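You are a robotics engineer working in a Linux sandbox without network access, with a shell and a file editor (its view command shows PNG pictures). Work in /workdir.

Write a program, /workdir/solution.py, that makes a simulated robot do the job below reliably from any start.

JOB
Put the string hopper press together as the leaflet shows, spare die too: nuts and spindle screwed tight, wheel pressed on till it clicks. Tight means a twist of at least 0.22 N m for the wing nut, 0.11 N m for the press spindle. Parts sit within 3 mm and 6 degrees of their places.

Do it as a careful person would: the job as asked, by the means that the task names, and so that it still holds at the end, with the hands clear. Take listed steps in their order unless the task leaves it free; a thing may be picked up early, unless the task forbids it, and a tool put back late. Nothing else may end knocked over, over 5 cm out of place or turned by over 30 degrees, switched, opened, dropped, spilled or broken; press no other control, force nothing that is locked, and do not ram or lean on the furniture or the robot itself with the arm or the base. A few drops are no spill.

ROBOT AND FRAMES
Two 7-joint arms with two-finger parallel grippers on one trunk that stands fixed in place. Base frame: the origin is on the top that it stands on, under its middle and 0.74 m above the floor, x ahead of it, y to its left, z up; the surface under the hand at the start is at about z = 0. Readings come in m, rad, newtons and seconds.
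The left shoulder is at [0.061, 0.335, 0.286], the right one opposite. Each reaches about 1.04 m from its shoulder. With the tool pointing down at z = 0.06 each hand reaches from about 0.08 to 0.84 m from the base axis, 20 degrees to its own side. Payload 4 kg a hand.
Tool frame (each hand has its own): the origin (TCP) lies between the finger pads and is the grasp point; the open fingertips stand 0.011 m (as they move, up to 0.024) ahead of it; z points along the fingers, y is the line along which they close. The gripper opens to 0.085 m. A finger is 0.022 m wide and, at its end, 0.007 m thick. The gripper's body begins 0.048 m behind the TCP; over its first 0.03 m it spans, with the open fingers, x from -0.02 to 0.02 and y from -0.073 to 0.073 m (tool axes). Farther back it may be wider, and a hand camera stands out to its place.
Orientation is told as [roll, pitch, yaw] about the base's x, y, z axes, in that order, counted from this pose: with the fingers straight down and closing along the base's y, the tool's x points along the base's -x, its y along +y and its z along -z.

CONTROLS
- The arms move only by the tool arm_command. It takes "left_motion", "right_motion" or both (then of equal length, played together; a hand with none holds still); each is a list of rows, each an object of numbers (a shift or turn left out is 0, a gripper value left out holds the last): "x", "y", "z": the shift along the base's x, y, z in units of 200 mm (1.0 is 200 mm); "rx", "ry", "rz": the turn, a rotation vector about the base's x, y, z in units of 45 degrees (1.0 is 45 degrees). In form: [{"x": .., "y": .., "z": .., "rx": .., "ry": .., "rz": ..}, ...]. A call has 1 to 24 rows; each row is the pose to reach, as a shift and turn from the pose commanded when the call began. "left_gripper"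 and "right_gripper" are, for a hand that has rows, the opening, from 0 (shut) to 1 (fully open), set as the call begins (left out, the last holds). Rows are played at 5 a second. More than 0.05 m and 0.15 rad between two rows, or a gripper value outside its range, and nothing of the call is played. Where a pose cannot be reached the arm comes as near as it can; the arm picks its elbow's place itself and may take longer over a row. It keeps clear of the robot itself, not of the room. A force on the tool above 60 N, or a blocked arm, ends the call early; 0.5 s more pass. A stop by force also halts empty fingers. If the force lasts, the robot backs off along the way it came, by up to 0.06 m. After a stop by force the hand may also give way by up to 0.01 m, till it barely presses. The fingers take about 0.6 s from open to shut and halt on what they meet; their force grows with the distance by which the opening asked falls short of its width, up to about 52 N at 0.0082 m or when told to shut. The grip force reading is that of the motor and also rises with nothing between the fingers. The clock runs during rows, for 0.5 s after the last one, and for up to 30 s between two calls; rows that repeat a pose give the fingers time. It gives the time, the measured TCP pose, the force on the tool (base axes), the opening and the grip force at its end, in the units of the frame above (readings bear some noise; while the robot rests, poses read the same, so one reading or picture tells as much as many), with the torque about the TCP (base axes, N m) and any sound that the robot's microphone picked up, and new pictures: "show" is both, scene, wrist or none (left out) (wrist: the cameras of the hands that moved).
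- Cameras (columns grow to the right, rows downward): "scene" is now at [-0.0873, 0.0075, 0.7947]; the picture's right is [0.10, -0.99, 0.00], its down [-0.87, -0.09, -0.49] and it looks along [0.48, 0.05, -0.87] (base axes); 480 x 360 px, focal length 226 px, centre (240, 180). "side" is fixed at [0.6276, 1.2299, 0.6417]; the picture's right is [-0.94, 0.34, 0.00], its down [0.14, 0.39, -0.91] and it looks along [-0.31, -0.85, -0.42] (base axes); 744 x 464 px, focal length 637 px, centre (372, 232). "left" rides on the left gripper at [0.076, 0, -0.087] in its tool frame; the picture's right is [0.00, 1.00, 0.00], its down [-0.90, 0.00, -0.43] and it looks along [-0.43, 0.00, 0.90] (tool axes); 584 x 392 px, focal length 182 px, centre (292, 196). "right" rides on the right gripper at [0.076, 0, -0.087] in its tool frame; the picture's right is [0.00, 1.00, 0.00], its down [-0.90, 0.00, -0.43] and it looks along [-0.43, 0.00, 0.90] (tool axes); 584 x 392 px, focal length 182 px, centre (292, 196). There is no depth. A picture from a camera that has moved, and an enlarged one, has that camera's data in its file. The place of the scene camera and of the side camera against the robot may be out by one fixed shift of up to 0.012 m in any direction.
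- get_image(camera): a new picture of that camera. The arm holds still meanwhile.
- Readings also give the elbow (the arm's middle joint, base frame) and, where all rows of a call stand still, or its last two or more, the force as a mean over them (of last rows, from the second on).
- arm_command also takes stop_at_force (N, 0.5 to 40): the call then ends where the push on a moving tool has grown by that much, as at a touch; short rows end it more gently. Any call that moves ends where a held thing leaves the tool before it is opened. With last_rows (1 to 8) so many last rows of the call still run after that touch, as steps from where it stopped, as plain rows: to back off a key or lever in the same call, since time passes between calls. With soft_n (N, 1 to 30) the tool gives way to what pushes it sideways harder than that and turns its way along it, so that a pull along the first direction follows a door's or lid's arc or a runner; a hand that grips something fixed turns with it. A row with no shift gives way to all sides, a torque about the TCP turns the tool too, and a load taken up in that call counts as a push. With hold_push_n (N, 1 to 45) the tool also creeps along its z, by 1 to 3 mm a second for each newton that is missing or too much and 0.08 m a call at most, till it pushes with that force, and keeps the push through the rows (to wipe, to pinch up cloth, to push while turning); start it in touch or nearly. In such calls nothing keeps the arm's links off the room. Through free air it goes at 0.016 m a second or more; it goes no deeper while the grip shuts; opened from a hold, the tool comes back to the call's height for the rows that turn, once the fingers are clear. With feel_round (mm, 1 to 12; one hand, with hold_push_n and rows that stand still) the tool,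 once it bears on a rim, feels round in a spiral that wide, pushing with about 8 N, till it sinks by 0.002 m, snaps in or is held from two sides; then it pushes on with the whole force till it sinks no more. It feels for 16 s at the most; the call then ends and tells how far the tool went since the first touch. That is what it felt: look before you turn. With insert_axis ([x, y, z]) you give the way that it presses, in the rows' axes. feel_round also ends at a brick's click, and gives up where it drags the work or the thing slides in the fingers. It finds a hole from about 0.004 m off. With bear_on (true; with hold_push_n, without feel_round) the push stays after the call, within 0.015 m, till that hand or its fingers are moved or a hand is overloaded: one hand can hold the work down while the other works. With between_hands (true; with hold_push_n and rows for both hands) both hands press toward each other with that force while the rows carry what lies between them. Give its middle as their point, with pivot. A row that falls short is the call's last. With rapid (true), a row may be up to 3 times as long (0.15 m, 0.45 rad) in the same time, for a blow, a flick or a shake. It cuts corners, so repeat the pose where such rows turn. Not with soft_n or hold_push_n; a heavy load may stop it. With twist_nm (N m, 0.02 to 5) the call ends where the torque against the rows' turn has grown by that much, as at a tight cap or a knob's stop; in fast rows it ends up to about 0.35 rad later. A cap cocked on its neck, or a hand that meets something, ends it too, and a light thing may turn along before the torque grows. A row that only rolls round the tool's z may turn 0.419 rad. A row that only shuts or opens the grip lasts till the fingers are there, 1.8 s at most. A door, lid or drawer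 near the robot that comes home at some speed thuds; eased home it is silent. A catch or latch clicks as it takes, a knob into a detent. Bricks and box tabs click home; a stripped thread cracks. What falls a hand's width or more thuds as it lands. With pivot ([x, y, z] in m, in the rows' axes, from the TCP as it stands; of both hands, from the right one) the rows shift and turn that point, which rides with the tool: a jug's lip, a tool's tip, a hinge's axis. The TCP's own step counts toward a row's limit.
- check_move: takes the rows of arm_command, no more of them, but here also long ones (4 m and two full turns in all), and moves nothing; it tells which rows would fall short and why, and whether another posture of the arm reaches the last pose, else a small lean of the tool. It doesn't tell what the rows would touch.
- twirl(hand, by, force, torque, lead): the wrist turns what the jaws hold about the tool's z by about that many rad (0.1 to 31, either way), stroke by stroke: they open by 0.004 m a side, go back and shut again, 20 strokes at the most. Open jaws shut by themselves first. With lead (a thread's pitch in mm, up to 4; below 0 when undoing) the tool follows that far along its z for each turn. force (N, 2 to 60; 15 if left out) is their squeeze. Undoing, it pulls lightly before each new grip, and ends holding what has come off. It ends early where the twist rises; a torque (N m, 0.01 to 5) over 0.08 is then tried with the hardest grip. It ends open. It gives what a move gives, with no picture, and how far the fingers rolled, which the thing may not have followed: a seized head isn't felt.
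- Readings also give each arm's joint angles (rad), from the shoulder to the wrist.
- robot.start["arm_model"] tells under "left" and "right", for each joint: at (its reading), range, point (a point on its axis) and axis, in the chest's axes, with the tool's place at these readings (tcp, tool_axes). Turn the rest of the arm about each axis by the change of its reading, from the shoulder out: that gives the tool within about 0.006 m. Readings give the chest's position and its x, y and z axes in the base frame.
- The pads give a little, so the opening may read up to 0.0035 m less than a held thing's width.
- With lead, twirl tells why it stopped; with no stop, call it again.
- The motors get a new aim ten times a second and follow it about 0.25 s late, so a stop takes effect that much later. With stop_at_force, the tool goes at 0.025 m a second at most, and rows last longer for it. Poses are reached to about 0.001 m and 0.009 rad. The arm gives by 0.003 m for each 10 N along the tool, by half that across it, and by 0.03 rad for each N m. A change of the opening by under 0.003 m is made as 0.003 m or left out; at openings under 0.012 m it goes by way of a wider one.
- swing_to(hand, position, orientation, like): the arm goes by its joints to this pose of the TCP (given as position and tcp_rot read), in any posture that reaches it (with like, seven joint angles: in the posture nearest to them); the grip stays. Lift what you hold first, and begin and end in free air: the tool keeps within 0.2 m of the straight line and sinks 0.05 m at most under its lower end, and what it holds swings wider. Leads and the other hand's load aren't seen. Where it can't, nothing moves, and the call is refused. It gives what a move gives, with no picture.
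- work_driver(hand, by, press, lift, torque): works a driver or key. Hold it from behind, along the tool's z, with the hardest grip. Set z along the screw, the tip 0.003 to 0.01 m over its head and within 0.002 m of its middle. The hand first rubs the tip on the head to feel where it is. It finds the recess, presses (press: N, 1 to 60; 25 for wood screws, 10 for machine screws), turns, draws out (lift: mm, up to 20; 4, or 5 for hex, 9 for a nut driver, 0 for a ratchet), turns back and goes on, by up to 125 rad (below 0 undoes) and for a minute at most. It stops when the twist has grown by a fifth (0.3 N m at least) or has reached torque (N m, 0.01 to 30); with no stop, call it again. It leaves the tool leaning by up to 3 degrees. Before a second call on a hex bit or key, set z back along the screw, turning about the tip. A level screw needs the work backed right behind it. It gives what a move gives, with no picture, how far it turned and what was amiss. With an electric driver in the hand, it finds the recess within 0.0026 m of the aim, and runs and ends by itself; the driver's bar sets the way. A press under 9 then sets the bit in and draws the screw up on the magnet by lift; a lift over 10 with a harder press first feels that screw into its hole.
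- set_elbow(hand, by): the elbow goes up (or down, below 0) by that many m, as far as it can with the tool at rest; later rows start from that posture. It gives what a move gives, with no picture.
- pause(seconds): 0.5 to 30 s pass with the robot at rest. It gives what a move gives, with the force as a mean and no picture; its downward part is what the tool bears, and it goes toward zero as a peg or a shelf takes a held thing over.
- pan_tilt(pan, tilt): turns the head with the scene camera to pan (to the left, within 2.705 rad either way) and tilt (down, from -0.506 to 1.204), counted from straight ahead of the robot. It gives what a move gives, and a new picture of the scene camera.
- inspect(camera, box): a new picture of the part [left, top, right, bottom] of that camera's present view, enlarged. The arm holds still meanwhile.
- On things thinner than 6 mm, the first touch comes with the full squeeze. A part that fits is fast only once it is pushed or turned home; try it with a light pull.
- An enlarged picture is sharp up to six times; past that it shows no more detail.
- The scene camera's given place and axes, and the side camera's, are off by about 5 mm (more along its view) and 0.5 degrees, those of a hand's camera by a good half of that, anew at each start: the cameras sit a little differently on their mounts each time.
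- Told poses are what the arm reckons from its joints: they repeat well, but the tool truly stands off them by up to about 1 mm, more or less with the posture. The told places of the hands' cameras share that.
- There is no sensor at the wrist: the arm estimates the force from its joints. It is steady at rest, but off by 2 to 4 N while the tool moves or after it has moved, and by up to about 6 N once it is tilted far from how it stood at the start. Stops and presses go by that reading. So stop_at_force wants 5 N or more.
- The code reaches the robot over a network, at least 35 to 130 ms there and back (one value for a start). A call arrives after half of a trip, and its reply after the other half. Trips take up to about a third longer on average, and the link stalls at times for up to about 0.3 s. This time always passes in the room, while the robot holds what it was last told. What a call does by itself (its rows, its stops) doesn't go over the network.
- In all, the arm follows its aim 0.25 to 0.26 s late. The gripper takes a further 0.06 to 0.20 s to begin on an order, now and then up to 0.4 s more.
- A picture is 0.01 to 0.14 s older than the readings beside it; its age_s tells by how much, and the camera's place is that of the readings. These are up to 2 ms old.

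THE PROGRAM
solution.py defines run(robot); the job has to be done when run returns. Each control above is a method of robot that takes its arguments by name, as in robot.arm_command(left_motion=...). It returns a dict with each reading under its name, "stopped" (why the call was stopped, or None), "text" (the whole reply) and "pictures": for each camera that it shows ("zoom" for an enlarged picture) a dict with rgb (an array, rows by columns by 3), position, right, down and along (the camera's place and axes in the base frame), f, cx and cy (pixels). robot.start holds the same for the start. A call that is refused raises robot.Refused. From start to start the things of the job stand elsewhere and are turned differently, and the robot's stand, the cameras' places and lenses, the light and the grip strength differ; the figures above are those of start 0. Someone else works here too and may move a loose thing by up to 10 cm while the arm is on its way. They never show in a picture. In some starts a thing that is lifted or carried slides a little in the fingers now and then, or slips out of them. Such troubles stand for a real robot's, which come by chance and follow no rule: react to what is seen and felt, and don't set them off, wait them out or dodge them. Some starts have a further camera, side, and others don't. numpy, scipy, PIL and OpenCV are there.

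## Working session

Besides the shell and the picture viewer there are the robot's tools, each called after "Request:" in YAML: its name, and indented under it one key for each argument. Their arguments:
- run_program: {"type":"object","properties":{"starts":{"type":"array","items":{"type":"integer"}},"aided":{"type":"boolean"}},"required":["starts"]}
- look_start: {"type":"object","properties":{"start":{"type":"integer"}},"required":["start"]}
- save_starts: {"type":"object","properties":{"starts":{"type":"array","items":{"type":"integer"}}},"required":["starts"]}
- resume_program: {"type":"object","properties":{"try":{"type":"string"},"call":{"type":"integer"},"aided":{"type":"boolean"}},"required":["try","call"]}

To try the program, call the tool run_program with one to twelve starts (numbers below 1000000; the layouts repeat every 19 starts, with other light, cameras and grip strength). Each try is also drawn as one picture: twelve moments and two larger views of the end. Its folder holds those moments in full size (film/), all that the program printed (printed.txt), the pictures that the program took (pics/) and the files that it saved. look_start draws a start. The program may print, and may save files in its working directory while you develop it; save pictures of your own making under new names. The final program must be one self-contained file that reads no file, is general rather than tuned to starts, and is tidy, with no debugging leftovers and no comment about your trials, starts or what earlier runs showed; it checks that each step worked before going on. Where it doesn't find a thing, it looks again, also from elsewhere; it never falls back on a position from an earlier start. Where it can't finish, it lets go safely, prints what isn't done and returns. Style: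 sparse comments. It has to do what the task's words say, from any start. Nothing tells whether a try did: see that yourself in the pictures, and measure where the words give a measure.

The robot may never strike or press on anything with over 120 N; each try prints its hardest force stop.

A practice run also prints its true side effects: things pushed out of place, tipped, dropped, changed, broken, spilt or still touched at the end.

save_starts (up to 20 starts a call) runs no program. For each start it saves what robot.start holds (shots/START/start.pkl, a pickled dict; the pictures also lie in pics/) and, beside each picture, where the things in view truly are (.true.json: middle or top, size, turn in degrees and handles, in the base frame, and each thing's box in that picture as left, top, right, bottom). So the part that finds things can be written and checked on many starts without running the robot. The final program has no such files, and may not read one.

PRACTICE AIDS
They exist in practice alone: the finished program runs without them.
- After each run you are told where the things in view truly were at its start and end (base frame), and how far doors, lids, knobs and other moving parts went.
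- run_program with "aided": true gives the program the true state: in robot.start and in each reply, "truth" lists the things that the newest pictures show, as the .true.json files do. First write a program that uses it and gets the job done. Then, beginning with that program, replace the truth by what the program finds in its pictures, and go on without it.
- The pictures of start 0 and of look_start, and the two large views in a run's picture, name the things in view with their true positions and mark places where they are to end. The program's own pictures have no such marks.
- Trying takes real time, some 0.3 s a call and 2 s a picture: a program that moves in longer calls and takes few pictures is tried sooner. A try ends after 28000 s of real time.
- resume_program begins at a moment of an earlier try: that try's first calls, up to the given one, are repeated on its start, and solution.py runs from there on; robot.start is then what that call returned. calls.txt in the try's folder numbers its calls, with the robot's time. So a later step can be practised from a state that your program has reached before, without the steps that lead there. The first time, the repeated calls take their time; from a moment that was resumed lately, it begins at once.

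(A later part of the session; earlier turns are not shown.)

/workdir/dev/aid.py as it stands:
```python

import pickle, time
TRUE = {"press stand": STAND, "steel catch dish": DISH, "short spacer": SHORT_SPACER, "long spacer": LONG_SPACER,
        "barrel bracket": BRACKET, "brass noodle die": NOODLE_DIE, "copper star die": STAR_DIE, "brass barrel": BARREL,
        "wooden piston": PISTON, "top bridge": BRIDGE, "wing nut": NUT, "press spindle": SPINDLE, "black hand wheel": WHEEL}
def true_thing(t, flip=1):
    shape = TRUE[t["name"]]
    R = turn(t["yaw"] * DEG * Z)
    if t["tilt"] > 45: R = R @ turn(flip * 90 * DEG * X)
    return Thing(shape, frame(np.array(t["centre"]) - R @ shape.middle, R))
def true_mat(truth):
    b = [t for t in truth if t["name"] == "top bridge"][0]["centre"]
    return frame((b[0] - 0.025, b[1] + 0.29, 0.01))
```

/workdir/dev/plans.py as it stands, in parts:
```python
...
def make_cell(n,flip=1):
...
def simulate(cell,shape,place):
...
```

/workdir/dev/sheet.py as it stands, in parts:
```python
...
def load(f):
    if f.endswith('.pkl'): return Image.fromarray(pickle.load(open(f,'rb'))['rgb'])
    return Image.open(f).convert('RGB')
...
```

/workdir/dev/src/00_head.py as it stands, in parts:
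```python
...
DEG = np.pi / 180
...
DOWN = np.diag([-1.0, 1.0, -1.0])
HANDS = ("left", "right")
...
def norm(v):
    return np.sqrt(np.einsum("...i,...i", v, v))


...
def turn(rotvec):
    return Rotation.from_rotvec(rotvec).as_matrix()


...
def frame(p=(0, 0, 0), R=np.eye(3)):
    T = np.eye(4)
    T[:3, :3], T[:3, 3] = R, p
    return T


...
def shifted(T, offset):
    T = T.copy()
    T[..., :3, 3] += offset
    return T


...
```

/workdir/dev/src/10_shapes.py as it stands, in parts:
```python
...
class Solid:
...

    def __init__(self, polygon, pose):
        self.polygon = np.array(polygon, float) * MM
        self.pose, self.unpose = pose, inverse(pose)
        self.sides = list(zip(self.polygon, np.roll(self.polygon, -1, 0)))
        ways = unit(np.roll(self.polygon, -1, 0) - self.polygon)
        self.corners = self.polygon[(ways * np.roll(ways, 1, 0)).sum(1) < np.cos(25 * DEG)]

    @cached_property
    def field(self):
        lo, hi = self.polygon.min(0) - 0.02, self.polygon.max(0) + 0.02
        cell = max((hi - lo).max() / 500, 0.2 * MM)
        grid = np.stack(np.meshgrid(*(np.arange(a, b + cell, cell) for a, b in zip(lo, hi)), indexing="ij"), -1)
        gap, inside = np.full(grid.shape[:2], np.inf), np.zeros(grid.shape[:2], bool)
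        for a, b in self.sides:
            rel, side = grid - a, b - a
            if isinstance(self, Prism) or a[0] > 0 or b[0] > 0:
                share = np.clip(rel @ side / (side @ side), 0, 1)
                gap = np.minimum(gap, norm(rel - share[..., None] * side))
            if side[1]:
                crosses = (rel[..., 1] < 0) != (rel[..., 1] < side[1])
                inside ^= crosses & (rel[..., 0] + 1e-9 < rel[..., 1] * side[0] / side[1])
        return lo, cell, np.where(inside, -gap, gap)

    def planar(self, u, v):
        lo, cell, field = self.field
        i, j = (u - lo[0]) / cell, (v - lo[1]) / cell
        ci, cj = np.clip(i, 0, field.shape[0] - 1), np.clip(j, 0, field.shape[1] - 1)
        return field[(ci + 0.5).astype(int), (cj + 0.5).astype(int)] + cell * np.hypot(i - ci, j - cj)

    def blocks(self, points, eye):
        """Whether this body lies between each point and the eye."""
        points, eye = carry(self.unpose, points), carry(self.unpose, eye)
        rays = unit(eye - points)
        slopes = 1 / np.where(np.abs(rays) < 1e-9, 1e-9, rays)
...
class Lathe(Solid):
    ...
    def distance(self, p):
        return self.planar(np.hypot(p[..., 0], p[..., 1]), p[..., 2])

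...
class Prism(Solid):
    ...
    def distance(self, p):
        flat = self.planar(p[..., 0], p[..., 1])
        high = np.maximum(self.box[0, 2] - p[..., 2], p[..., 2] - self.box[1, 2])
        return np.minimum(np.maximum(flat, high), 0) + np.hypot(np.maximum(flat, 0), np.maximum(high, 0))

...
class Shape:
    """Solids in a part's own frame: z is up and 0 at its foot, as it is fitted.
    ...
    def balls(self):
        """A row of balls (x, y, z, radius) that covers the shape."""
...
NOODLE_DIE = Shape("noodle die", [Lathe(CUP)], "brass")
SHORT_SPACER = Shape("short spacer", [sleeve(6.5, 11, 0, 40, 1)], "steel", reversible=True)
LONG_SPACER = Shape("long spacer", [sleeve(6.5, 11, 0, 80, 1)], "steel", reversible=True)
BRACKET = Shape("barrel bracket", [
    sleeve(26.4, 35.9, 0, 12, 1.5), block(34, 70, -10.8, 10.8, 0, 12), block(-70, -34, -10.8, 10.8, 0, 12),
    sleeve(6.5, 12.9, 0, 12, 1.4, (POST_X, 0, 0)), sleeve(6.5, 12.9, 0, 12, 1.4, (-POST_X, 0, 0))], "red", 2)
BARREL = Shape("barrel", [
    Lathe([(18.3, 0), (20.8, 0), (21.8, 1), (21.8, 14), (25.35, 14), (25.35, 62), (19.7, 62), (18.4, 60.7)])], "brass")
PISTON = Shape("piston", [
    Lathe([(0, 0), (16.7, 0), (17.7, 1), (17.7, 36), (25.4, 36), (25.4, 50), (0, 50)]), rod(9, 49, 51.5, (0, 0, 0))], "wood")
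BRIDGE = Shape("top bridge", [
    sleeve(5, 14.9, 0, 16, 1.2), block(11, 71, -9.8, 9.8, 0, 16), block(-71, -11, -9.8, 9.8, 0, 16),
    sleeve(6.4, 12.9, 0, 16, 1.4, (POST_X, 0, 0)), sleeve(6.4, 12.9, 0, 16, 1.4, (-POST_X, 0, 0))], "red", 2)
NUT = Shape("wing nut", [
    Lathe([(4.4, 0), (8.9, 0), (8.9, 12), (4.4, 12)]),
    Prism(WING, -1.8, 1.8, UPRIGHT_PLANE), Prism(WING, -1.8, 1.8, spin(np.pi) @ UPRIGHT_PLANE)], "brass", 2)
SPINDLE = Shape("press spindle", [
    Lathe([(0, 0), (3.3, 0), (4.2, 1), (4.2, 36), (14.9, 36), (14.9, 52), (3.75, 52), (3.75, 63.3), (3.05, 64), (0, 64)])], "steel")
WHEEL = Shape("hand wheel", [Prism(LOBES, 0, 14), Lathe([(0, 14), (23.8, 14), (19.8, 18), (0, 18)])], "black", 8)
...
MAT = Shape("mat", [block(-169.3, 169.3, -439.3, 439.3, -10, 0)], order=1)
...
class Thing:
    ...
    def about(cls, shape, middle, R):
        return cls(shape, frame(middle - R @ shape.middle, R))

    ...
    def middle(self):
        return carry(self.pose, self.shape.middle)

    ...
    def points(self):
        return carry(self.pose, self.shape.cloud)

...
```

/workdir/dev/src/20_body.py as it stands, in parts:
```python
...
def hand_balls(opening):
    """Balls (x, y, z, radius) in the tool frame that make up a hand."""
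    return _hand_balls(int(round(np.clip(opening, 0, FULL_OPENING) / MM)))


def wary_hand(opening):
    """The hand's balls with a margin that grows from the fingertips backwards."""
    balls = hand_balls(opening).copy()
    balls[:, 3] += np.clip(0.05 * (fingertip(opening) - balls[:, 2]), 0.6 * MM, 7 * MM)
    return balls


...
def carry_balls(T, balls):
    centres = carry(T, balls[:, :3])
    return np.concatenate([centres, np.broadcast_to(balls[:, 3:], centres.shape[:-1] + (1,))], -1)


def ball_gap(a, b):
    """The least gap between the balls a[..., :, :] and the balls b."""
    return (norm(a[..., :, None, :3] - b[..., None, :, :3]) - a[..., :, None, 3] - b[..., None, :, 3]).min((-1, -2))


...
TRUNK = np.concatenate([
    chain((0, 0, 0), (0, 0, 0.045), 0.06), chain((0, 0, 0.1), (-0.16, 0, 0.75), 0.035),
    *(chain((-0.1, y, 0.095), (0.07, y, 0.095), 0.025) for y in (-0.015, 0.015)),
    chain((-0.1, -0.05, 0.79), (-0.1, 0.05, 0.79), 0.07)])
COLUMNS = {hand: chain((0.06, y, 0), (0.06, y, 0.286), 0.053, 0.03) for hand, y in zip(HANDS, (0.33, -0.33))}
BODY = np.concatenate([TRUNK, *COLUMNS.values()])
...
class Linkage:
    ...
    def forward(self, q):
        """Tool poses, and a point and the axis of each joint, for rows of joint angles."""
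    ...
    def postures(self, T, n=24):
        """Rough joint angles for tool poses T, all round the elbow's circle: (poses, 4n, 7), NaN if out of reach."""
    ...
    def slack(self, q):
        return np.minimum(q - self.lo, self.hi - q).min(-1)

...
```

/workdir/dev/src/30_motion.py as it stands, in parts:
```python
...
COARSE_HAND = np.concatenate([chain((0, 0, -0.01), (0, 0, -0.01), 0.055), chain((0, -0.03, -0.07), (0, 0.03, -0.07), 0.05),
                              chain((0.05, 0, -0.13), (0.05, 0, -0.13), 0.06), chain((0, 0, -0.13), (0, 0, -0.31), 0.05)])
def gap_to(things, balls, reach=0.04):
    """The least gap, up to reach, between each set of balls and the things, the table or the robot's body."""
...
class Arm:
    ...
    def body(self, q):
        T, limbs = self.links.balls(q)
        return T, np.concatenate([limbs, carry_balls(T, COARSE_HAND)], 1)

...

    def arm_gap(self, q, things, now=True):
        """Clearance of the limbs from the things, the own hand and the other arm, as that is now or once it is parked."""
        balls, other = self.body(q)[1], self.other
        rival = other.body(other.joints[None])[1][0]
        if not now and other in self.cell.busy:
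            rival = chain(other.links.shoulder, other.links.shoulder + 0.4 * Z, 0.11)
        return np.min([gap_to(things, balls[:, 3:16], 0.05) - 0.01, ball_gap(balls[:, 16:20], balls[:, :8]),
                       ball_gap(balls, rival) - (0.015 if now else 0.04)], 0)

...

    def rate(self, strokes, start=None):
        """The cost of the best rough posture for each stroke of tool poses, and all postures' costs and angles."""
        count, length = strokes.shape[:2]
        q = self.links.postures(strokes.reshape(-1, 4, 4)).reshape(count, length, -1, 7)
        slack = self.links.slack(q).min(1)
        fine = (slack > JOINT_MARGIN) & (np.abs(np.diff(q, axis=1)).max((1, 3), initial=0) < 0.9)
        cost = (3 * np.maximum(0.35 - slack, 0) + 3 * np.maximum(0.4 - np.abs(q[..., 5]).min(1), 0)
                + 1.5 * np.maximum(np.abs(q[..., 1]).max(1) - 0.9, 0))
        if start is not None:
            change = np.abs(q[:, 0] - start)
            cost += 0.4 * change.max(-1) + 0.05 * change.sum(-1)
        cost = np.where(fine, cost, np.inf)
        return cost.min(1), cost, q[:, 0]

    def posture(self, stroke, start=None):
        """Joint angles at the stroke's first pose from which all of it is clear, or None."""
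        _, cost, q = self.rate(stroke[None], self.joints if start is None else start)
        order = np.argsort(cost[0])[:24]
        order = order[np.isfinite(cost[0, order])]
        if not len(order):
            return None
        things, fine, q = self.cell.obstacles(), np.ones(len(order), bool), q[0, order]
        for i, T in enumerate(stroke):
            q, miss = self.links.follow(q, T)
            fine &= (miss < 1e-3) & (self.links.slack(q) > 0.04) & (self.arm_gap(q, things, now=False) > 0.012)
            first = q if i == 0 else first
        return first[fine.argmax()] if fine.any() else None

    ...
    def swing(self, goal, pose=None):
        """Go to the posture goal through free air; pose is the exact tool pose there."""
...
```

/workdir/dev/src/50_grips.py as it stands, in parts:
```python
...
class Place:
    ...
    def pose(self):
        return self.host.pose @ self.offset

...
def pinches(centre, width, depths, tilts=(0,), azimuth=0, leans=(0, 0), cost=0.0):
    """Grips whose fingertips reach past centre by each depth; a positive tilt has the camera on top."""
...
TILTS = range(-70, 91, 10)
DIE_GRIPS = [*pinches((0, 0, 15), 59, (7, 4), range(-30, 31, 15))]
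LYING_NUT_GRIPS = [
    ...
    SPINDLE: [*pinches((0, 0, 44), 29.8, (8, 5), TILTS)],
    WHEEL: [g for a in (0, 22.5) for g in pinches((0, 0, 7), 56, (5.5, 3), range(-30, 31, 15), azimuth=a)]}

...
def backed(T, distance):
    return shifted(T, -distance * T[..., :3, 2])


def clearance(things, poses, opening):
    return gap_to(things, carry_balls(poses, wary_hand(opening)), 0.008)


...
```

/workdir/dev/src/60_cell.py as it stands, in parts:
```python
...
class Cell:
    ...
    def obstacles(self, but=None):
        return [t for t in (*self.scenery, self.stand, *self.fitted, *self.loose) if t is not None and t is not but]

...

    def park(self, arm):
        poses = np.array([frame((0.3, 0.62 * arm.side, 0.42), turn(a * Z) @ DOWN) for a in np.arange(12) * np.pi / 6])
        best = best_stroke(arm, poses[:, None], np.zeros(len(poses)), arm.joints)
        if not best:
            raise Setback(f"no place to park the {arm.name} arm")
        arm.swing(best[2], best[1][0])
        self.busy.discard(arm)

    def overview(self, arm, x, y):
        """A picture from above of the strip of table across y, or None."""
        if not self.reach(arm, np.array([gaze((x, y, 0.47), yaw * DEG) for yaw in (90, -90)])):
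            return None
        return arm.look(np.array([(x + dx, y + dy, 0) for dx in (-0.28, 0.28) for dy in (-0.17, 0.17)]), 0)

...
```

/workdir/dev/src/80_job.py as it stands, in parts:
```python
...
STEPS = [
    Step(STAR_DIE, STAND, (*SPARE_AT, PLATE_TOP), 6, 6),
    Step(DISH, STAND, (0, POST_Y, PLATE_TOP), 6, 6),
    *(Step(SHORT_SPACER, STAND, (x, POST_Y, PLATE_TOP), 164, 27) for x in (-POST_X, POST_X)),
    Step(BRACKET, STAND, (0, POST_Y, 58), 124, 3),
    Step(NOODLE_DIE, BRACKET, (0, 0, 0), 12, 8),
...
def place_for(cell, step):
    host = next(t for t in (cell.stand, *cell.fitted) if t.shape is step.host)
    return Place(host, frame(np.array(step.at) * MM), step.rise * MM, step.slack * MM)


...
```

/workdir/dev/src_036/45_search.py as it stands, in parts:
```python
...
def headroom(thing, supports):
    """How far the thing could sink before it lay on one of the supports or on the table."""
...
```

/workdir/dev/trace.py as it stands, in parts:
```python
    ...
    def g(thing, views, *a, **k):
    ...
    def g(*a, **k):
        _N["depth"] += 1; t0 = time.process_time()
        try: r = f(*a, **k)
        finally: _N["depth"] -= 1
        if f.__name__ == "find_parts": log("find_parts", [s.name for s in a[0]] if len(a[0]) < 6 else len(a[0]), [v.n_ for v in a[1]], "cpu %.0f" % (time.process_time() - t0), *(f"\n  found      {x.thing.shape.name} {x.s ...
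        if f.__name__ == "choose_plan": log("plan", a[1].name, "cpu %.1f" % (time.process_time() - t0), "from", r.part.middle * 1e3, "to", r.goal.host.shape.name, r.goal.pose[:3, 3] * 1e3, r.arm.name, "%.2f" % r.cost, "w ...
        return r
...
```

```bash
cd /workdir && cat > /tmp/a.py <<'E'
exec(open('/workdir/dev/plans.py').read().split("if __name__")[0])
np.set_printoptions(precision=2,suppress=True,linewidth=200)
cell=make_cell(3); L,R=cell.arms; print(L.links.lo,L.links.hi,L.links.upper,L.links.fore,L.links.wrist,L.links.shoulder)
for p in ((0.16,0.29),(0.16,0.38),(0.19,0.24),(0.16,0.25),(0.12,0.19),(0.11,0.25),(0.13,0.42)):
    out=[]
    for tilt in (0,15,30,40,45,50,60,-30,-45):
        T=np.array([frame((*p,0.02),turn(a*Z)@DOWN@turn(tilt*DEG*Y)) for a in np.arange(24)*np.pi/12])
        st=np.stack([backed(T,.06),T,shifted(T,.06*Z)],1)
        ok=gap_to([],carry_balls(st,wary_hand(0.06)+[0,0,0,0]) +[0,0,0.005,0]).min(1)>0
        out.append((tilt,int((np.isfinite(L.rate(st)[0])&ok).sum()),int(sum(L.posture(s) is not None for s in st[ok]))))
    print(p,out)
for pos in ((0.3,0.62,0.42),(0.25,0.7,0.3),(0.2,0.75,0.3)):
    T=frame(pos,DOWN); q=L.links.postures(T[None])[0]; q=q[L.links.slack(q)>0.2]
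    print(pos,np.unique(L.links.forward(q)[1][:,3].round(2),axis=0)[::3].tolist())
E
python3 /tmp/a.py
```

```text
[-3.05 -2.2  -3.05  0.03 -3.05 -2.04 -3.05] [3.05 2.2  3.05 2.53 3.05 2.04 3.05] 0.4207948594730287 0.31437579014453787 0.3095016377855395 [0.06 0.33 0.29]
(0.16, 0.29) [(0, 0, 0), (15, 0, 0), (30, 0, 0), (40, 8, 8), (45, 10, 9), (50, 10, 7), (60, 11, 8), (-30, 0, 0), (-45, 10, 9)]
(0.16, 0.38) [(0, 0, 0), (15, 0, 0), (30, 0, 0), (40, 8, 8), (45, 10, 10), (50, 11, 11), (60, 12, 10), (-30, 0, 0), (-45, 10, 10)]
(0.19, 0.24) [(0, 0, 0), (15, 0, 0), (30, 8, 8), (40, 11, 10), (45, 12, 9), (50, 12, 9), (60, 12, 8), (-30, 8, 8), (-45, 12, 9)]
(0.16, 0.25) [(0, 0, 0), (15, 0, 0), (30, 4, 4), (40, 10, 10), (45, 10, 8), (50, 11, 9), (60, 11, 8), (-30, 4, 4), (-45, 10, 8)]
(0.12, 0.19) [(0, 0, 0), (15, 0, 0), (30, 7, 7), (40, 8, 7), (45, 8, 6), (50, 7, 5), (60, 10, 6), (-30, 6, 6), (-45, 7, 5)]
(0.11, 0.25) [(0, 0, 0), (15, 0, 0), (30, 0, 0), (40, 6, 6), (45, 7, 5), (50, 6, 5), (60, 5, 2), (-30, 0, 0), (-45, 7, 5)]
(0.13, 0.42) [(0, 0, 0), (15, 0, 0), (30, 0, 0), (40, 8, 8), (45, 10, 10), (50, 12, 12), (60, 12, 12), (-30, 0, 0), (-45, 10, 10)]
(0.3, 0.62, 0.42) [[0.0, 0.5, 0.67], [0.03, 0.51, 0.67], [0.05, 0.44, 0.69], [0.1, 0.38, 0.7], [0.15, 0.36, 0.7], [0.25, 0.33, 0.66]]
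(0.25, 0.7, 0.3) [[-0.06, 0.6, 0.59], [-0.04, 0.61, 0.59], [-0.03, 0.58, 0.62], [0.01, 0.52, 0.66], [0.05, 0.46, 0.69], [0.13, 0.43, 0.69], [0.21, 0.4, 0.67], [0.26, 0.38, 0.65], [0.35, 0.42, 0.58]]
(0.2, 0.75, 0.3) [[-0.09, 0.62, 0.55], [-0.07, 0.63, 0.55], [-0.05, 0.58, 0.61], [-0.0, 0.53, 0.65], [0.04, 0.48, 0.68], [0.12, 0.46, 0.68], [0.2, 0.45, 0.66], [0.25, 0.43, 0.65], [0.3, 0.47, 0.6], [0.34, 0.46, 0.57]]
```

View /workdir/start0/pics/000_side.png

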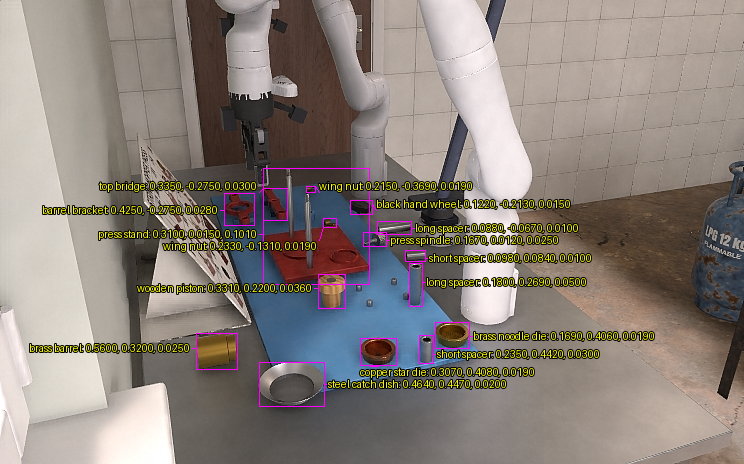

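View /workdir/runs/036_start44/film.png

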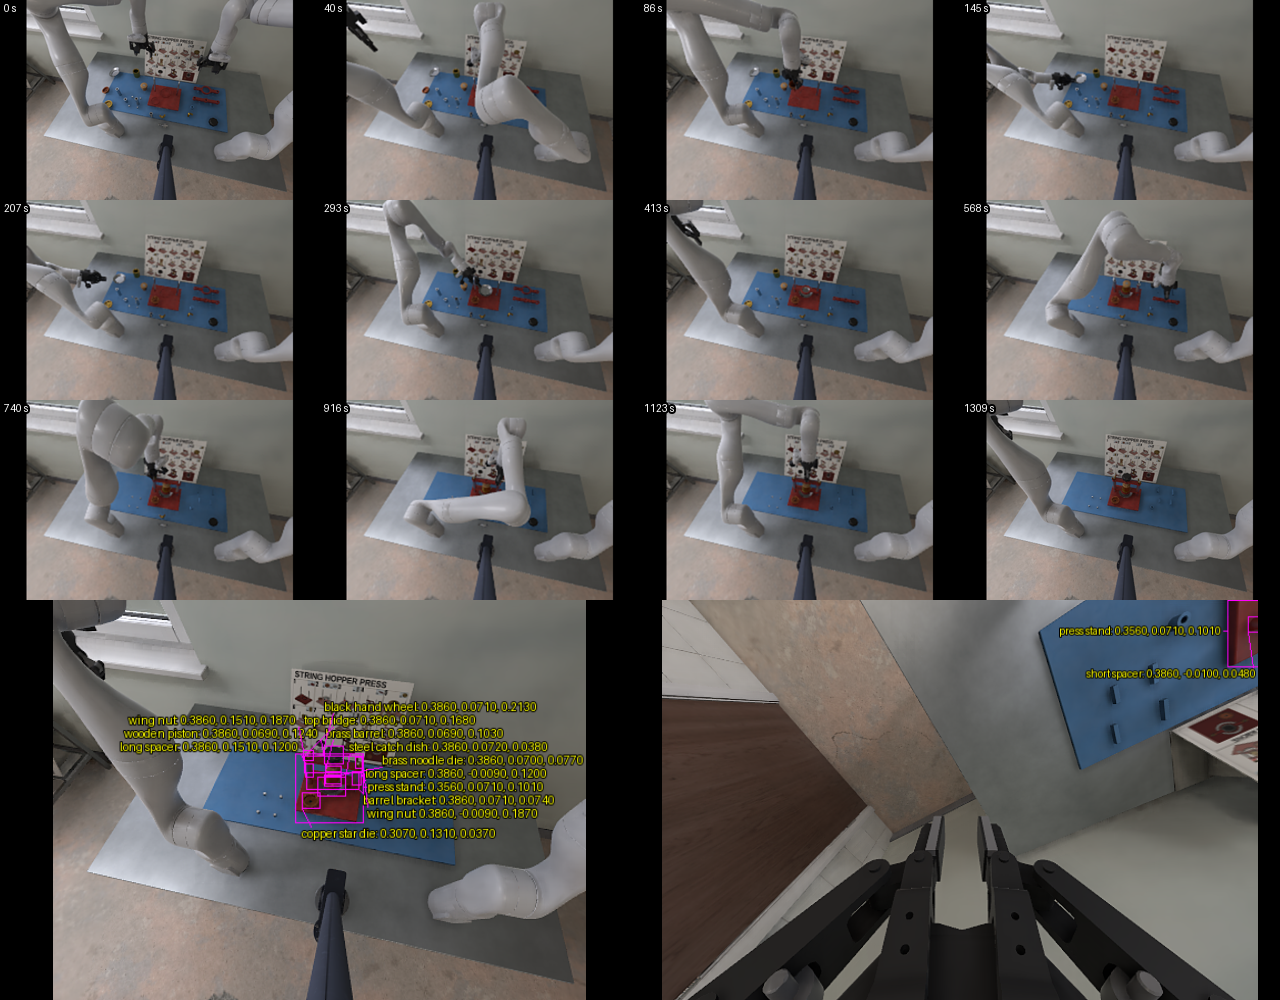

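```bash
cd /workdir && cat > /tmp/a.py <<'E'
exec(open('/workdir/dev/off.py').read())
out=[]
for f in glob.glob('runs/0[123]*/v/*.pkl'):
    z=pickle.load(open(f,'rb')); q=np.array(z['q'])
    if q.ndim!=2: continue
    b=[np.r_[l[0],carry_balls(T[0],COARSE_HAND)] for k in (0,1) for T,l in [LINKS[k].balls(q[k][None])]]
    k=int(z['hand']=='right')
    out.append((float(ball_gap(b[k],b[1-k]).round(3)),float(ball_gap(b[k][3:],COLUMNS[HANDS[1-k]]).round(3)),float(ball_gap(b[k][3:],TRUNK).round(3)),float(ball_gap(carry_balls(z['tool'],hand_balls(z['opening'])),BODY).round(3)),f[5:],z['tool'][:3,3].round(2).tolist()))
for k in range(4):
    print(k); [print('  ',o) for o in sorted(out,key=lambda o:o[k])[:5]]
E
python3 /tmp/a.py
```

```text
0
   (0.008, 0.051, 0.101, 0.058, '036_start39/v/529.pkl', [0.28, -0.41, 0.1])
   (0.009, 0.007, 0.135, 0.019, '036_start38/v/189.pkl', [0.17, 0.4, 0.1])
   (0.013, 0.006, 0.102, 0.019, '012_start0/v/166.pkl', [0.17, 0.4, 0.1])
   (0.015, 0.011, 0.048, 0.027, '036_start39/v/289.pkl', [0.16, -0.24, 0.09])
   (0.017, 0.011, 0.053, 0.028, '036_start39/v/296.pkl', [0.16, -0.24, 0.09])
1
   (0.027, 0.006, 0.135, 0.02, '036_start46/v/237.pkl', [0.17, 0.28, 0.1])
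   (0.026, 0.006, 0.138, 0.02, '036_start46/v/241.pkl', [0.18, 0.28, 0.14])
   (0.027, 0.006, 0.139, 0.02, '036_start46/v/235.pkl', [0.18, 0.28, 0.14])
   (0.052, 0.006, 0.143, 0.02, '036_start45/v/280.pkl', [0.18, 0.39, 0.13])
   (0.013, 0.006, 0.102, 0.019, '012_start0/v/166.pkl', [0.17, 0.4, 0.1])
2
   (0.113, 0.096, -0.009, 0.015, '036_start39/v/106.pkl', [0.16, 0.1, 0.08])
   (0.209, 0.147, -0.004, 0.025, '013_start0/v/294.pkl', [0.12, -0.07, 0.09])
   (0.08, 0.067, 0.001, 0.017, '015_start2/v/110.pkl', [0.18, -0.06, 0.09])
   (0.333, 0.283, 0.003, 0.026, '012_start0/v/115.pkl', [0.12, 0.08, 0.09])
   (0.33, 0.283, 0.004, 0.029, '036_start38/v/140.pkl', [0.12, 0.08, 0.09])
3
   (0.026, 0.008, 0.138, 0.013, '036_start38/v/184.pkl', [0.17, 0.4, 0.06])
   (0.026, 0.008, 0.099, 0.014, '012_start0/v/161.pkl', [0.17, 0.4, 0.06])
   (0.113, 0.096, -0.009, 0.015, '036_start39/v/106.pkl', [0.16, 0.1, 0.08])
   (0.15, 0.127, 0.01, 0.016, '036_start39/v/108.pkl', [0.17, 0.13, 0.05])
   (0.08, 0.067, 0.001, 0.017, '015_start2/v/110.pkl', [0.18, -0.06, 0.09])
```

```bash
cd /workdir && python3 - <<'E'
p='dev/src/30_motion.py'; s=open(p).read()
a=s.index('    def arm_gap('); b=s.index('    def rate(')
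s=s[:a]+'''    @cached_property
    def aside(self):
        """Postures that keep the arm out at its side, with the upper arm leaning away from the work."""
        poses = np.array([frame((0.27, 0.68 * self.side, 0.35), turn(a * Z) @ DOWN) for a in np.arange(12) * np.pi / 6])
        q = self.links.postures(poses).reshape(-1, 7)
        q = q[self.links.slack(q) > 0.25]
        lean = self.links.forward(q)[1][:, 3] @ (-0.3, self.side, 0)
        return q[lean > np.percentile(lean, 80)]

    def arm_gap(self, q, things, other_joints):
        """Clearance of the limbs from the things and the own hand, and of the whole arm from the other one."""
        balls, other = self.body(q)[1], self.other.body(other_joints[None])[1][0]
        return np.min([gap_to(things, balls[:, 3:16], 0.05) - 0.01, ball_gap(balls[:, 16:20], balls[:, :8]), ball_gap(balls, other)], 0)

    def travel_gap(self, q):
        things = self.cell.obstacles()
        return np.minimum(gap_to(things, carry_balls(self.links.forward(q)[0], self.balls)), self.arm_gap(q, things, self.other.joints))

'''+s[b:]
s=s.replace("self.arm_gap(q, things, now=False) > 0.012","self.arm_gap(q, things, self.other.aside[0]) > 0.012")
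open(p,'w').write(s)
p='dev/src/60_cell.py'; s=open(p).read()
a=s.index('    def park('); b=s.index('    def overview(')
s=s[:a]+'''    def park(self, arm):
        arm.swing(arm.aside[norm(arm.aside - arm.joints).argmin()])
        self.busy.discard(arm)

'''+s[b:]
open(p,'w').write(s)
p='dev/src/50_grips.py'; s=open(p).read()
s=s.replace("DIE_GRIPS = [*pinches((0, 0, 15), 59, (7, 4), range(-30, 31, 15))]","DIE_GRIPS = [*pinches((0, 0, 15), 59, (7, 4), range(-45, 46, 15))]")
s=s.replace("pinches((0, 0, 7), 56, (5.5, 3), range(-30, 31, 15), azimuth=a)]}","pinches((0, 0, 7), 56, (5.5, 3), range(-30, 31, 15), azimuth=a)]}")
open(p,'w').write(s)
E
cat > /tmp/a.py <<'E'
exec(open('/workdir/dev/plans.py').read().split("if __name__")[0])
np.set_printoptions(precision=2,suppress=True,linewidth=200)
cell=make_cell(3)
for a in cell.arms:
    print(len(a.aside),np.unique(a.links.forward(a.aside)[1][:,3].round(2),axis=0).tolist()); print(a.aside[::len(a.aside)//10])
for shape,c,w in ((NOODLE_DIE,(15,13),59),(WHEEL,(7,9,10),56)):
  for cz in c:
    for tilt in (30,40,45,50,60):
        print(shape.name,cz,tilt,[(d,round(float(clearance([],g.pose,g.width+.018))*1e3,1),round(float(clearance([],g.pose,g.width))*1e3,1)) for d in (7,5,3,1) for g in pinches((1000,0,cz),w,(d,),(tilt,))])
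E
python3 /tmp/a.py
```

```text
62 [[-0.04, 0.59, 0.6], [-0.02, 0.6, 0.6], [-0.01, 0.56, 0.63]]
[[-1.89  0.73 -1.73  1.46 -2.41 -1.76  0.27]
 [ 1.24 -0.63  1.54  1.46 -2.5  -1.68 -0.15]
 [ 1.24 -0.63  1.54  1.46 -2.5  -1.68 -0.67]
 [ 1.24 -0.63  1.54  1.46 -2.5  -1.68 -1.2 ]
 [ 1.24 -0.63  1.54  1.46 -2.5  -1.68 -1.72]
 [ 1.24 -0.63  1.54  1.46 -2.5  -1.68 -2.24]
 [ 1.26 -0.73  1.41  1.46  0.73  1.76 -0.25]
 [ 1.24 -0.63  1.54  1.46  0.64  1.68 -0.67]
 [ 1.24 -0.63  1.54  1.46  0.64  1.68 -1.2 ]
 [ 1.24 -0.63  1.54  1.46  0.64  1.68 -1.72]
 [ 1.24 -0.63  1.54  1.46  0.64  1.68 -2.24]]
62 [[-0.04, -0.59, 0.6], [-0.02, -0.6, 0.6], [-0.01, -0.56, 0.63]]
[[ 1.24 -0.63  1.54  1.46  0.64  1.68 -2.77]
 [-1.89  0.73 -1.73  1.46  0.73  1.76 -2.34]
 [-1.89  0.73 -1.73  1.46  0.73  1.76 -1.82]
 [-1.89  0.73 -1.73  1.46  0.73  1.76 -1.3 ]
 [-1.89  0.73 -1.73  1.46  0.73  1.76 -0.77]
 [ 1.25 -0.73  1.41  1.46  0.73  1.76 -0.25]
 [ 1.24 -0.63  1.54  1.46 -2.5  -1.68 -2.24]
 [ 1.24 -0.63  1.54  1.46 -2.5  -1.68 -1.72]
 [ 1.24 -0.63  1.54  1.46 -2.5  -1.68 -1.2 ]
 [ 1.24 -0.63  1.54  1.46 -2.5  -1.68 -0.67]
 [-1.89  0.73 -1.73  1.46 -2.41 -1.76 -0.25]]
noodle die 15 30 [(7, 8.0, 3.6), (5, 8.0, 5.3), (3, 8.0, 7.0), (1, 8.0, 8.0)]
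noodle die 15 40 [(7, 6.7, 2.8), (5, 8.0, 4.3), (3, 8.0, 5.8), (1, 8.0, 7.4)]
noodle die 15 45 [(7, 6.1, 2.5), (5, 7.5, 3.9), (3, 8.0, 5.3), (1, 8.0, 6.7)]
noodle die 15 50 [(7, 5.6, 2.3), (5, 6.9, 3.6), (3, 8.0, 4.9), (1, 8.0, 6.1)]
noodle die 15 60 [(7, 4.7, 2.1), (5, 5.7, 3.1), (3, 6.7, 4.1), (1, 7.7, 5.1)]
noodle die 13 30 [(7, 6.0, 1.6), (5, 7.7, 3.3), (3, 8.0, 5.0), (1, 8.0, 6.8)]
noodle die 13 40 [(7, 4.7, 0.8), (5, 6.2, 2.3), (3, 7.8, 3.8), (1, 8.0, 5.4)]
noodle die 13 45 [(7, 4.1, 0.5), (5, 5.5, 1.9), (3, 6.9, 3.3), (1, 8.0, 4.7)]
noodle die 13 50 [(7, 3.6, 0.3), (5, 4.9, 1.6), (3, 6.2, 2.9), (1, 7.4, 4.1)]
noodle die 13 60 [(7, 2.7, 0.1), (5, 3.7, 1.1), (3, 4.7, 2.1), (1, 5.7, 3.1)]
hand wheel 7 30 [(7, -0.3, -4.4), (5, 1.4, -2.7), (3, 3.2, -1.0), (1, 4.9, 0.8)]
hand wheel 7 40 [(7, -1.6, -5.2), (5, -0.0, -3.7), (3, 1.5, -2.2), (1, 3.0, -0.6)]
hand wheel 7 45 [(7, -2.1, -5.5), (5, -0.7, -4.1), (3, 0.7, -2.7), (1, 2.1, -1.3)]
hand wheel 7 50 [(7, -2.6, -5.7), (5, -1.4, -4.4), (3, -0.1, -3.1), (1, 1.2, -1.9)]
hand wheel 7 60 [(7, -3.5, -5.9), (5, -2.5, -4.9), (3, -1.5, -3.9), (1, -0.5, -2.9)]
hand wheel 9 30 [(7, 1.7, -2.4), (5, 3.4, -0.7), (3, 5.2, 1.0), (1, 6.9, 2.8)]
hand wheel 9 40 [(7, 0.4, -3.2), (5, 2.0, -1.7), (3, 3.5, -0.2), (1, 5.0, 1.4)]
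hand wheel 9 45 [(7, -0.1, -3.5), (5, 1.3, -2.1), (3, 2.7, -0.7), (1, 4.1, 0.7)]
hand wheel 9 50 [(7, -0.6, -3.7), (5, 0.6, -2.4), (3, 1.9, -1.1), (1, 3.2, 0.1)]
hand wheel 9 60 [(7, -1.5, -3.9), (5, -0.5, -2.9), (3, 0.5, -1.9), (1, 1.5, -0.9)]
hand wheel 10 30 [(7, 2.7, -1.4), (5, 4.4, 0.3), (3, 6.2, 2.0), (1, 7.9, 3.8)]
hand wheel 10 40 [(7, 1.4, -2.2), (5, 3.0, -0.7), (3, 4.5, 0.8), (1, 6.0, 2.4)]
hand wheel 10 45 [(7, 0.9, -2.5), (5, 2.3, -1.1), (3, 3.7, 0.3), (1, 5.1, 1.7)]
hand wheel 10 50 [(7, 0.4, -2.7), (5, 1.6, -1.4), (3, 2.9, -0.1), (1, 4.2, 1.1)]
hand wheel 10 60 [(7, -0.5, -2.9), (5, 0.5, -1.9), (3, 1.5, -0.9), (1, 2.5, 0.1)]
```

```bash
cd /workdir && python3 - <<'E'
p='dev/src/50_grips.py'; s=open(p).read()
s=s.replace("""    WHEEL: [g for a in (0, 22.5) for g in pinches((0, 0, 7), 56, (5.5, 3), range(-30, 31, 15), azimuth=a)]}""","""    WHEEL: [g for a in (0, 22.5) for g in (*pinches((0, 0, 7), 56, (5.5, 3), (0, 15, -15), a),
                                           *pinches((0, 0, 10.5), 56, (4, 2.5), (30, 45, -30, -45), a, cost=0.3))]}""")
open(p,'w').write(s)
E
python3 dev/plans.py 0 1 2 3 4 5 6 7 8 9 > /tmp/p1.txt 2>&1 & cd /workdir; python3 dev/plans.py 10 11 12 13 14 15 16 17 18 > /tmp/p2.txt 2>&1; wait; cat /tmp/p1.txt /tmp/p2.txt
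```

```text
0 1.8l  1.9l  1.7l  2.6l  1.4r  3.3r  3.5r  1.2l  1.0l  2.6l  1.3l  2.7l  4.9l  2.6l  1.2l cpu 16
1 1.9l  2.5l  1.2l  1.8l  0.9r  2.9r  0.6l  1.1l  0.7l  1.5r  1.1r  3.0l  3.2l  2.5r  1.6r cpu 17
2 1.7l  2.0l  1.3l  1.8l  0.9r  1.9r  0.6l  1.1l  1.3l  1.4l  1.2r  3.0r  3.6l  2.3r  0.9l cpu 17
3 1.3l  2.1l  1.3l  1.5l  0.8r  4.2r  0.6l  1.1l  0.9r  2.7r  1.1r  3.6l  3.3l(12)+2.8l  2.8l  1.4r cpu 19
4 1.4l  2.9l  1.4l  1.4l  0.9r  2.8l  0.5l  1.0l  1.1l  1.2l  1.1r  2.7r  2.6r  4.2r  1.8r cpu 20
5 1.1l  2.0l  2.0l  3.5l  0.8r  4.1r  0.8l  1.1l  0.7r  0.7r  1.4l  2.5r  2.9r(21)+2.5l  3.6l  1.3l cpu 20
6 1.6l  2.1l  1.3l  1.9l  0.8r  3.0l  0.5l  1.0l  0.8l  1.1l  1.2r  2.3r  3.3l  2.1r  1.7r cpu 20
7 1.3l  2.1l  1.4l  2.1l  1.1r  1.8r  0.6l  1.0l  0.7l  1.3l  1.3r  3.0l  2.8l(12)+3.4l  2.2r  1.3l cpu 21
8 1.3l  2.0l  1.9l  1.3l  0.9r  2.9l  0.7l  1.1l  0.9r  1.0r  1.1r  2.5r  3.8l  2.2r  1.1l cpu 19
9 2.3l  2.8l  1.6l  1.9l  0.9r  3.3r  0.7l  1.2l  0.8l  1.5l  1.3l  2.6l  3.7l  2.1l  1.3l cpu 17
10 2.1l  2.9l  3.0l  3.4r  0.7r  2.4l  1.1l  1.6l  0.8l  0.8r  1.1r  2.5l  2.6l  2.5r  1.8r cpu 19
11 1.6l  2.5l  1.3l  1.5l  1.2r  2.1r  2.4l  1.2l  0.7l  1.6l  1.2r  2.9r  3.1l  2.8l  1.6l cpu 19
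12 1.3l  2.1l  1.3l  1.5l  0.9r  3.1r  0.7l  1.1l  0.7l  1.0l  1.2r  2.6l  3.8r  2.3r  1.0l cpu 19
13 1.2l  3.3l  1.6r  2.0l  1.2r  4.3r  0.7l  1.2l  0.8r  0.9l  1.1r  2.4r  3.5r  2.3r  1.0l cpu 19
14 1.9l  2.0l  1.8l  2.6l  1.4r  3.4r  0.6l  1.2l  0.7l  1.2l  1.4r  2.3l  2.8r  2.1l  1.9r cpu 20
15 0.9l  2.5l  1.2l  2.3l  0.7r  2.0r  0.7l  1.0l  0.8l  1.1l  1.0r  2.7l  4.2l(12)+2.8r  2.4l  1.5l cpu 19
16 1.1l  2.5l  1.5l  1.9r  0.8r  2.9l  0.7l  1.1l  1.0l  1.2r  1.0r  4.6l  3.0l(12)+3.1l  2.3r  1.3l cpu 19
17 1.1l  2.5l  1.7l  1.8l  0.9r  2.9l  0.8l  1.0l  0.8l  0.9l  1.3r  2.8l  3.3l(12)+2.8r  2.7l  1.4l cpu 19
18 1.7l  2.6l  1.4l  1.5l  1.4r  4.0r  0.8l  1.3l  1.1l  1.2l  1.6l  3.1l  4.5l(35)+3.2r  3.9l  1.0l cpu 20
```

```bash
cd /workdir && cat > dev/fuzz.py <<'E'
exec(open('/workdir/dev/plans.py').read().split("if __name__")[0])
np.set_printoptions(precision=3,suppress=True,linewidth=200)
def upto(n,k,rng):
    cell=make_cell(n)
    for i,step in enumerate(STEPS):
        place=place_for(cell,step); parts=[p for p in cell.loose if p.shape is step.shape]
        if i==k: return cell,place,parts
        p=parts[rng.integers(len(parts))] if parts else Thing(step.shape,place.pose)
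        if parts: cell.loose.remove(p)
        p.pose=place.pose; cell.fitted.append(p)
def case(seed):
    rng=np.random.default_rng(seed); n,k=rng.integers(19),rng.integers(15)
    cell,place,parts=upto(n,k,rng)
    if not parts: return None
    part=parts[rng.integers(len(parts))]; sh=part.shape
    for p in parts:
        if p is not part: p.shape=Shape(sh.name+'2',sh.solids,order=sh.order)
    tilts={BARREL:(0,90,90,180),PISTON:(0,90,90,180),SPINDLE:(90,),NUT:(0,90,90,90),BRACKET:(0,),BRIDGE:(0,),SHORT_SPACER:(90,),LONG_SPACER:(90,)}.get(sh,(0,180))
    home=part.middle; others=cell.obstacles(part)
    def free(t): return min(o.distance(t.points).min() for o in others if o.shape is not MAT)>-0.0005 and (cdist(t.points,BODY[:,:3])-BODY[:,3]).min()>0
    for _ in range(200):
        tilt=rng.choice(tilts); u=rng.choice((0,rng.uniform(0,1)))
        at=home*(1-u)+place.pose[:3,3]*u+np.r_[rng.normal(0,0.025,2),0]
        R=turn(rng.uniform(0,7)*Z)@turn(tilt*DEG*X)@turn((rng.choice((-17,17)) if sh is NUT and tilt else 0)*DEG*Z)
        t=Thing.about(sh,at,R); t.pose[2,3]+=0.03-t.points[:,2].min(); t.pose[2,3]-=headroom(t,others)
        if free(t) and t.middle[0]>0.05: break
    else: return None
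    if tilt==90 and sh is not NUT and rng.random()<0.6:
        way=np.cross(t.axis,Z)*rng.choice((-1,1))
        for _ in range(int(rng.uniform(0,0.15)/0.002)):
            t2=Thing(sh,shifted(t.pose,0.002*way))
            if not free(t2) or t2.middle[0]<0.03: break
            t=t2; h=headroom(t,others)
            if h>0.003: t.pose[2,3]-=h
    part.pose=t.pose
    return n,k,tilt,cell,place,part
if __name__=='__main__':
  for seed in (range(int(sys.argv[1]),int(sys.argv[2])) if sys.argv[1]!='-' else map(int,sys.argv[2:])):
    c=case(seed)
    if not c: continue
    n,k,tilt,cell,place,part=c; at=part.middle; t0=time.process_time()
    near=min(((o.distance(part.points).min(),o.shape.name) for o in cell.obstacles(part) if o.shape is not MAT)); near=min(near,((cdist(part.points,BODY[:,:3])-BODY[:,3]).min(),'body'))
    _,tag=simulate(cell,part.shape,place)
    print(seed,'L',n,'k',k,part.shape.name,tilt,at,'near %.3f %s'%near,'|',tag[:60],'cpu %.0f'%(time.process_time()-t0),flush=True)
E
timeout 560 python3 dev/fuzz.py 0 100 > /tmp/p1.txt 2>&1 & cd /workdir; timeout 560 python3 dev/fuzz.py 100 200 > /tmp/p2.txt 2>&1; wait; cat /tmp/p1.txt /tmp/p2.txt > /tmp/p.txt; wc -l /tmp/p.txt; grep -c FAIL /tmp/p.txt; grep -a "FAIL\|LOOP\|Err" /tmp/p.txt | cut -c1-110; grep -a "PASS" /tmp/p.txt | cut -c1-130 | head -30
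```

```text
200 /tmp/p.txt
21
7 L 17 k 9 long spacer 90 [0.237 0.048 0.028] near -0.000 press stand | [FAIL long spacer [0.24 0.05 0.03] [ 0
9 L 8 k 13 press spindle 90 [0.368 0.12  0.049] near -0.000 catch dish | [FAIL press spindle [0.37 0.12 0.05] 
20 L 16 k 4 barrel bracket 0 [ 0.483 -0.215  0.016] near -0.000 fixtures | [FAIL barrel bracket [ 0.48 -0.21  
24 L 7 k 4 barrel bracket 0 [ 0.47  -0.233  0.016] near 0.001 fixtures | [FAIL barrel bracket [ 0.47 -0.23  0.
45 L 17 k 8 long spacer 90 [0.398 0.083 0.045] near -0.000 star die | [FAIL long spacer [0.4  0.08 0.04] [-0.7
54 L 5 k 3 short spacer 90 [0.174 0.227 0.021] near 0.006 fixtures | [FAIL short spacer [0.17 0.23 0.02] [-0. 
55 L 18 k 12 wing nut 0 [ 0.193 -0.135  0.026] near -0.000 press stand | [FAIL wing nut [ 0.19 -0.13  0.03] [0
56 L 6 k 10 top bridge 0 [0.395 0.103 0.042] near -0.000 catch dish | [FAIL top bridge [0.4  0.1  0.04] [0. 0.
57 L 1 k 10 top bridge 0 [ 0.393 -0.072  0.042] near -0.000 catch dish | [FAIL top bridge [ 0.39 -0.07  0.04] 
82 L 13 k 14 hand wheel 0 [ 0.308 -0.007  0.043] near 0.000 catch dish | [FAIL hand wheel [ 0.31 -0.01  0.04] 
84 L 12 k 10 top bridge 0 [ 0.415 -0.138  0.042] near -0.000 catch dish | [FAIL top bridge [ 0.41 -0.14  0.04]
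86 L 18 k 9 long spacer 90 [0.151 0.025 0.011] near 0.000 press stand | [FAIL long spacer [0.15 0.02 0.01] [ 0
92 L 8 k 9 long spacer 90 [0.213 0.322 0.011] near 0.001 fixtures | [FAIL long spacer [0.21 0.32 0.01] [ 0.2 -
93 L 18 k 14 hand wheel 180 [ 0.32  -0.093  0.043] near -0.000 catch dish | [FAIL hand wheel [ 0.32 -0.09  0.0
116 L 4 k 2 short spacer 90 [0.316 0.024 0.039] near -0.000 catch dish | [FAIL short spacer [0.32 0.02 0.04] [
123 L 0 k 10 top bridge 0 [ 0.358 -0.261  0.018] near 0.003 fixtures | [FAIL top bridge [ 0.36 -0.26  0.02] [0
135 L 9 k 8 long spacer 90 [0.121 0.369 0.011] near 0.001 body | [FAIL long spacer [0.12 0.37 0.01] [ 0.1 -1. 
166 L 17 k 10 top bridge 0 [ 0.392 -0.241  0.018] near 0.001 fixtures | [FAIL top bridge [ 0.39 -0.24  0.02] [
181 L 13 k 11 wing nut 90 [ 0.38  -0.002  0.037] near -0.000 catch dish | [FAIL wing nut [ 0.38 -0.    0.04] [
186 L 0 k 8 long spacer 90 [0.332 0.036 0.039] near -0.000 catch dish | [FAIL long spacer [0.33 0.04 0.04] [1.
196 L 4 k 13 press spindle 90 [0.311 0.057 0.048] near -0.000 press stand | [FAIL press spindle [0.31 0.06 0.0
4 L 13 k 14 hand wheel 180 [ 0.171 -0.158  0.016] near 0.102 press stand | 2.8l*(56)PASS cpu 2
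10 L 14 k 14 hand wheel 180 [ 0.281 -0.328  0.019] near 0.058 socket | 3.0r*(56)PASS cpu 2
11 L 2 k 1 catch dish 180 [0.52  0.368 0.019] near 0.062 barrel | 2.4l*(69)PASS cpu 1
18 L 16 k 5 noodle die 180 [0.256 0.509 0.019] near 0.130 long spacer | 2.7l*(52)PASS cpu 1
44 L 12 k 1 catch dish 180 [0.403 0.441 0.019] near 0.104 noodle die | 2.5l*(69)PASS cpu 1
48 L 2 k 5 noodle die 180 [0.151 0.072 0.009] near 0.075 fixtures | 2.6l*(52)PASS cpu 1
49 L 0 k 5 noodle die 180 [0.239 0.255 0.031] near -0.000 fixtures | 2.9r*(52)PASS cpu 1
53 L 14 k 0 star die 180 [0.3   0.253 0.019] near 0.021 fixtures | 2.7l*(52)PASS cpu 1
61 L 8 k 5 noodle die 180 [0.345 0.227 0.037] near -0.000 press stand | 2.8r*(52)PASS cpu 1
65 L 3 k 0 star die 180 [0.468 0.249 0.019] near 0.012 barrel | 2.4l*(52)PASS cpu 2
70 L 12 k 5 noodle die 180 [0.267 0.346 0.019] near 0.114 fixtures | 3.2l*(52)PASS cpu 1
85 L 13 k 0 star die 180 [0.355 0.386 0.019] near 0.060 fixtures | 2.6l*(52)PASS cpu 2
90 L 12 k 5 noodle die 180 [0.224 0.383 0.019] near 0.090 body | 3.5r*(52)PASS cpu 1
101 L 5 k 14 hand wheel 180 [ 0.26  -0.041  0.037] near -0.000 catch dish | 4.1l*(56)PASS cpu 1
112 L 3 k 1 catch dish 180 [0.418 0.408 0.019] near 0.053 barrel | 2.4l*(69)PASS cpu 1
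113 L 5 k 1 catch dish 180 [0.355 0.543 0.019] near 0.157 barrel | 2.4l*(69)PASS cpu 1
119 L 8 k 14 hand wheel 180 [ 0.276 -0.145  0.019] near 0.031 socket | 2.6l*(56)PASS cpu 2
127 L 9 k 0 star die 180 [0.278 0.313 0.019] near 0.024 fixtures | 3.0l*(52)PASS cpu 2
129 L 10 k 5 noodle die 180 [0.337 0.362 0.019] near 0.014 barrel | 2.5l*(52)PASS cpu 1
134 L 14 k 14 hand wheel 180 [ 0.336 -0.116  0.037] near -0.000 press stand | 3.0l*(56)PASS cpu 2
136 L 18 k 1 catch dish 180 [0.454 0.396 0.019] near 0.051 barrel | 2.5l*(69)PASS cpu 1
142 L 0 k 0 star die 180 [0.329 0.412 0.019] near 0.058 short spacer | 2.6l*(52)PASS cpu 2
147 L 1 k 14 hand wheel 180 [ 0.252 -0.319  0.019] near 0.065 socket | 2.7r*(56)PASS cpu 3
149 L 5 k 1 catch dish 180 [0.436 0.506 0.019] near 0.146 barrel | 2.4l*(69)PASS cpu 1
150 L 9 k 0 star die 180 [0.322 0.12  0.043] near 0.000 press stand | 3.0r*(52)PASS cpu 1
158 L 7 k 14 hand wheel 180 [ 0.195 -0.     0.019] near 0.044 press stand | 2.5r*(56)PASS cpu 2
162 L 10 k 1 catch dish 180 [0.48  0.496 0.019] near 0.117 barrel | 2.4l*(69)PASS cpu 1
167 L 14 k 1 catch dish 180 [0.445 0.128 0.019] near 0.006 press stand | 2.5l*(69)PASS cpu 1
171 L 15 k 1 catch dish 180 [0.332 0.336 0.019] near 0.089 long spacer | 3.3l*(69)PASS cpu 1
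183 L 18 k 14 hand wheel 180 [ 0.221 -0.274  0.019] near 0.059 socket | 2.7l*(56)PASS cpu 3
```

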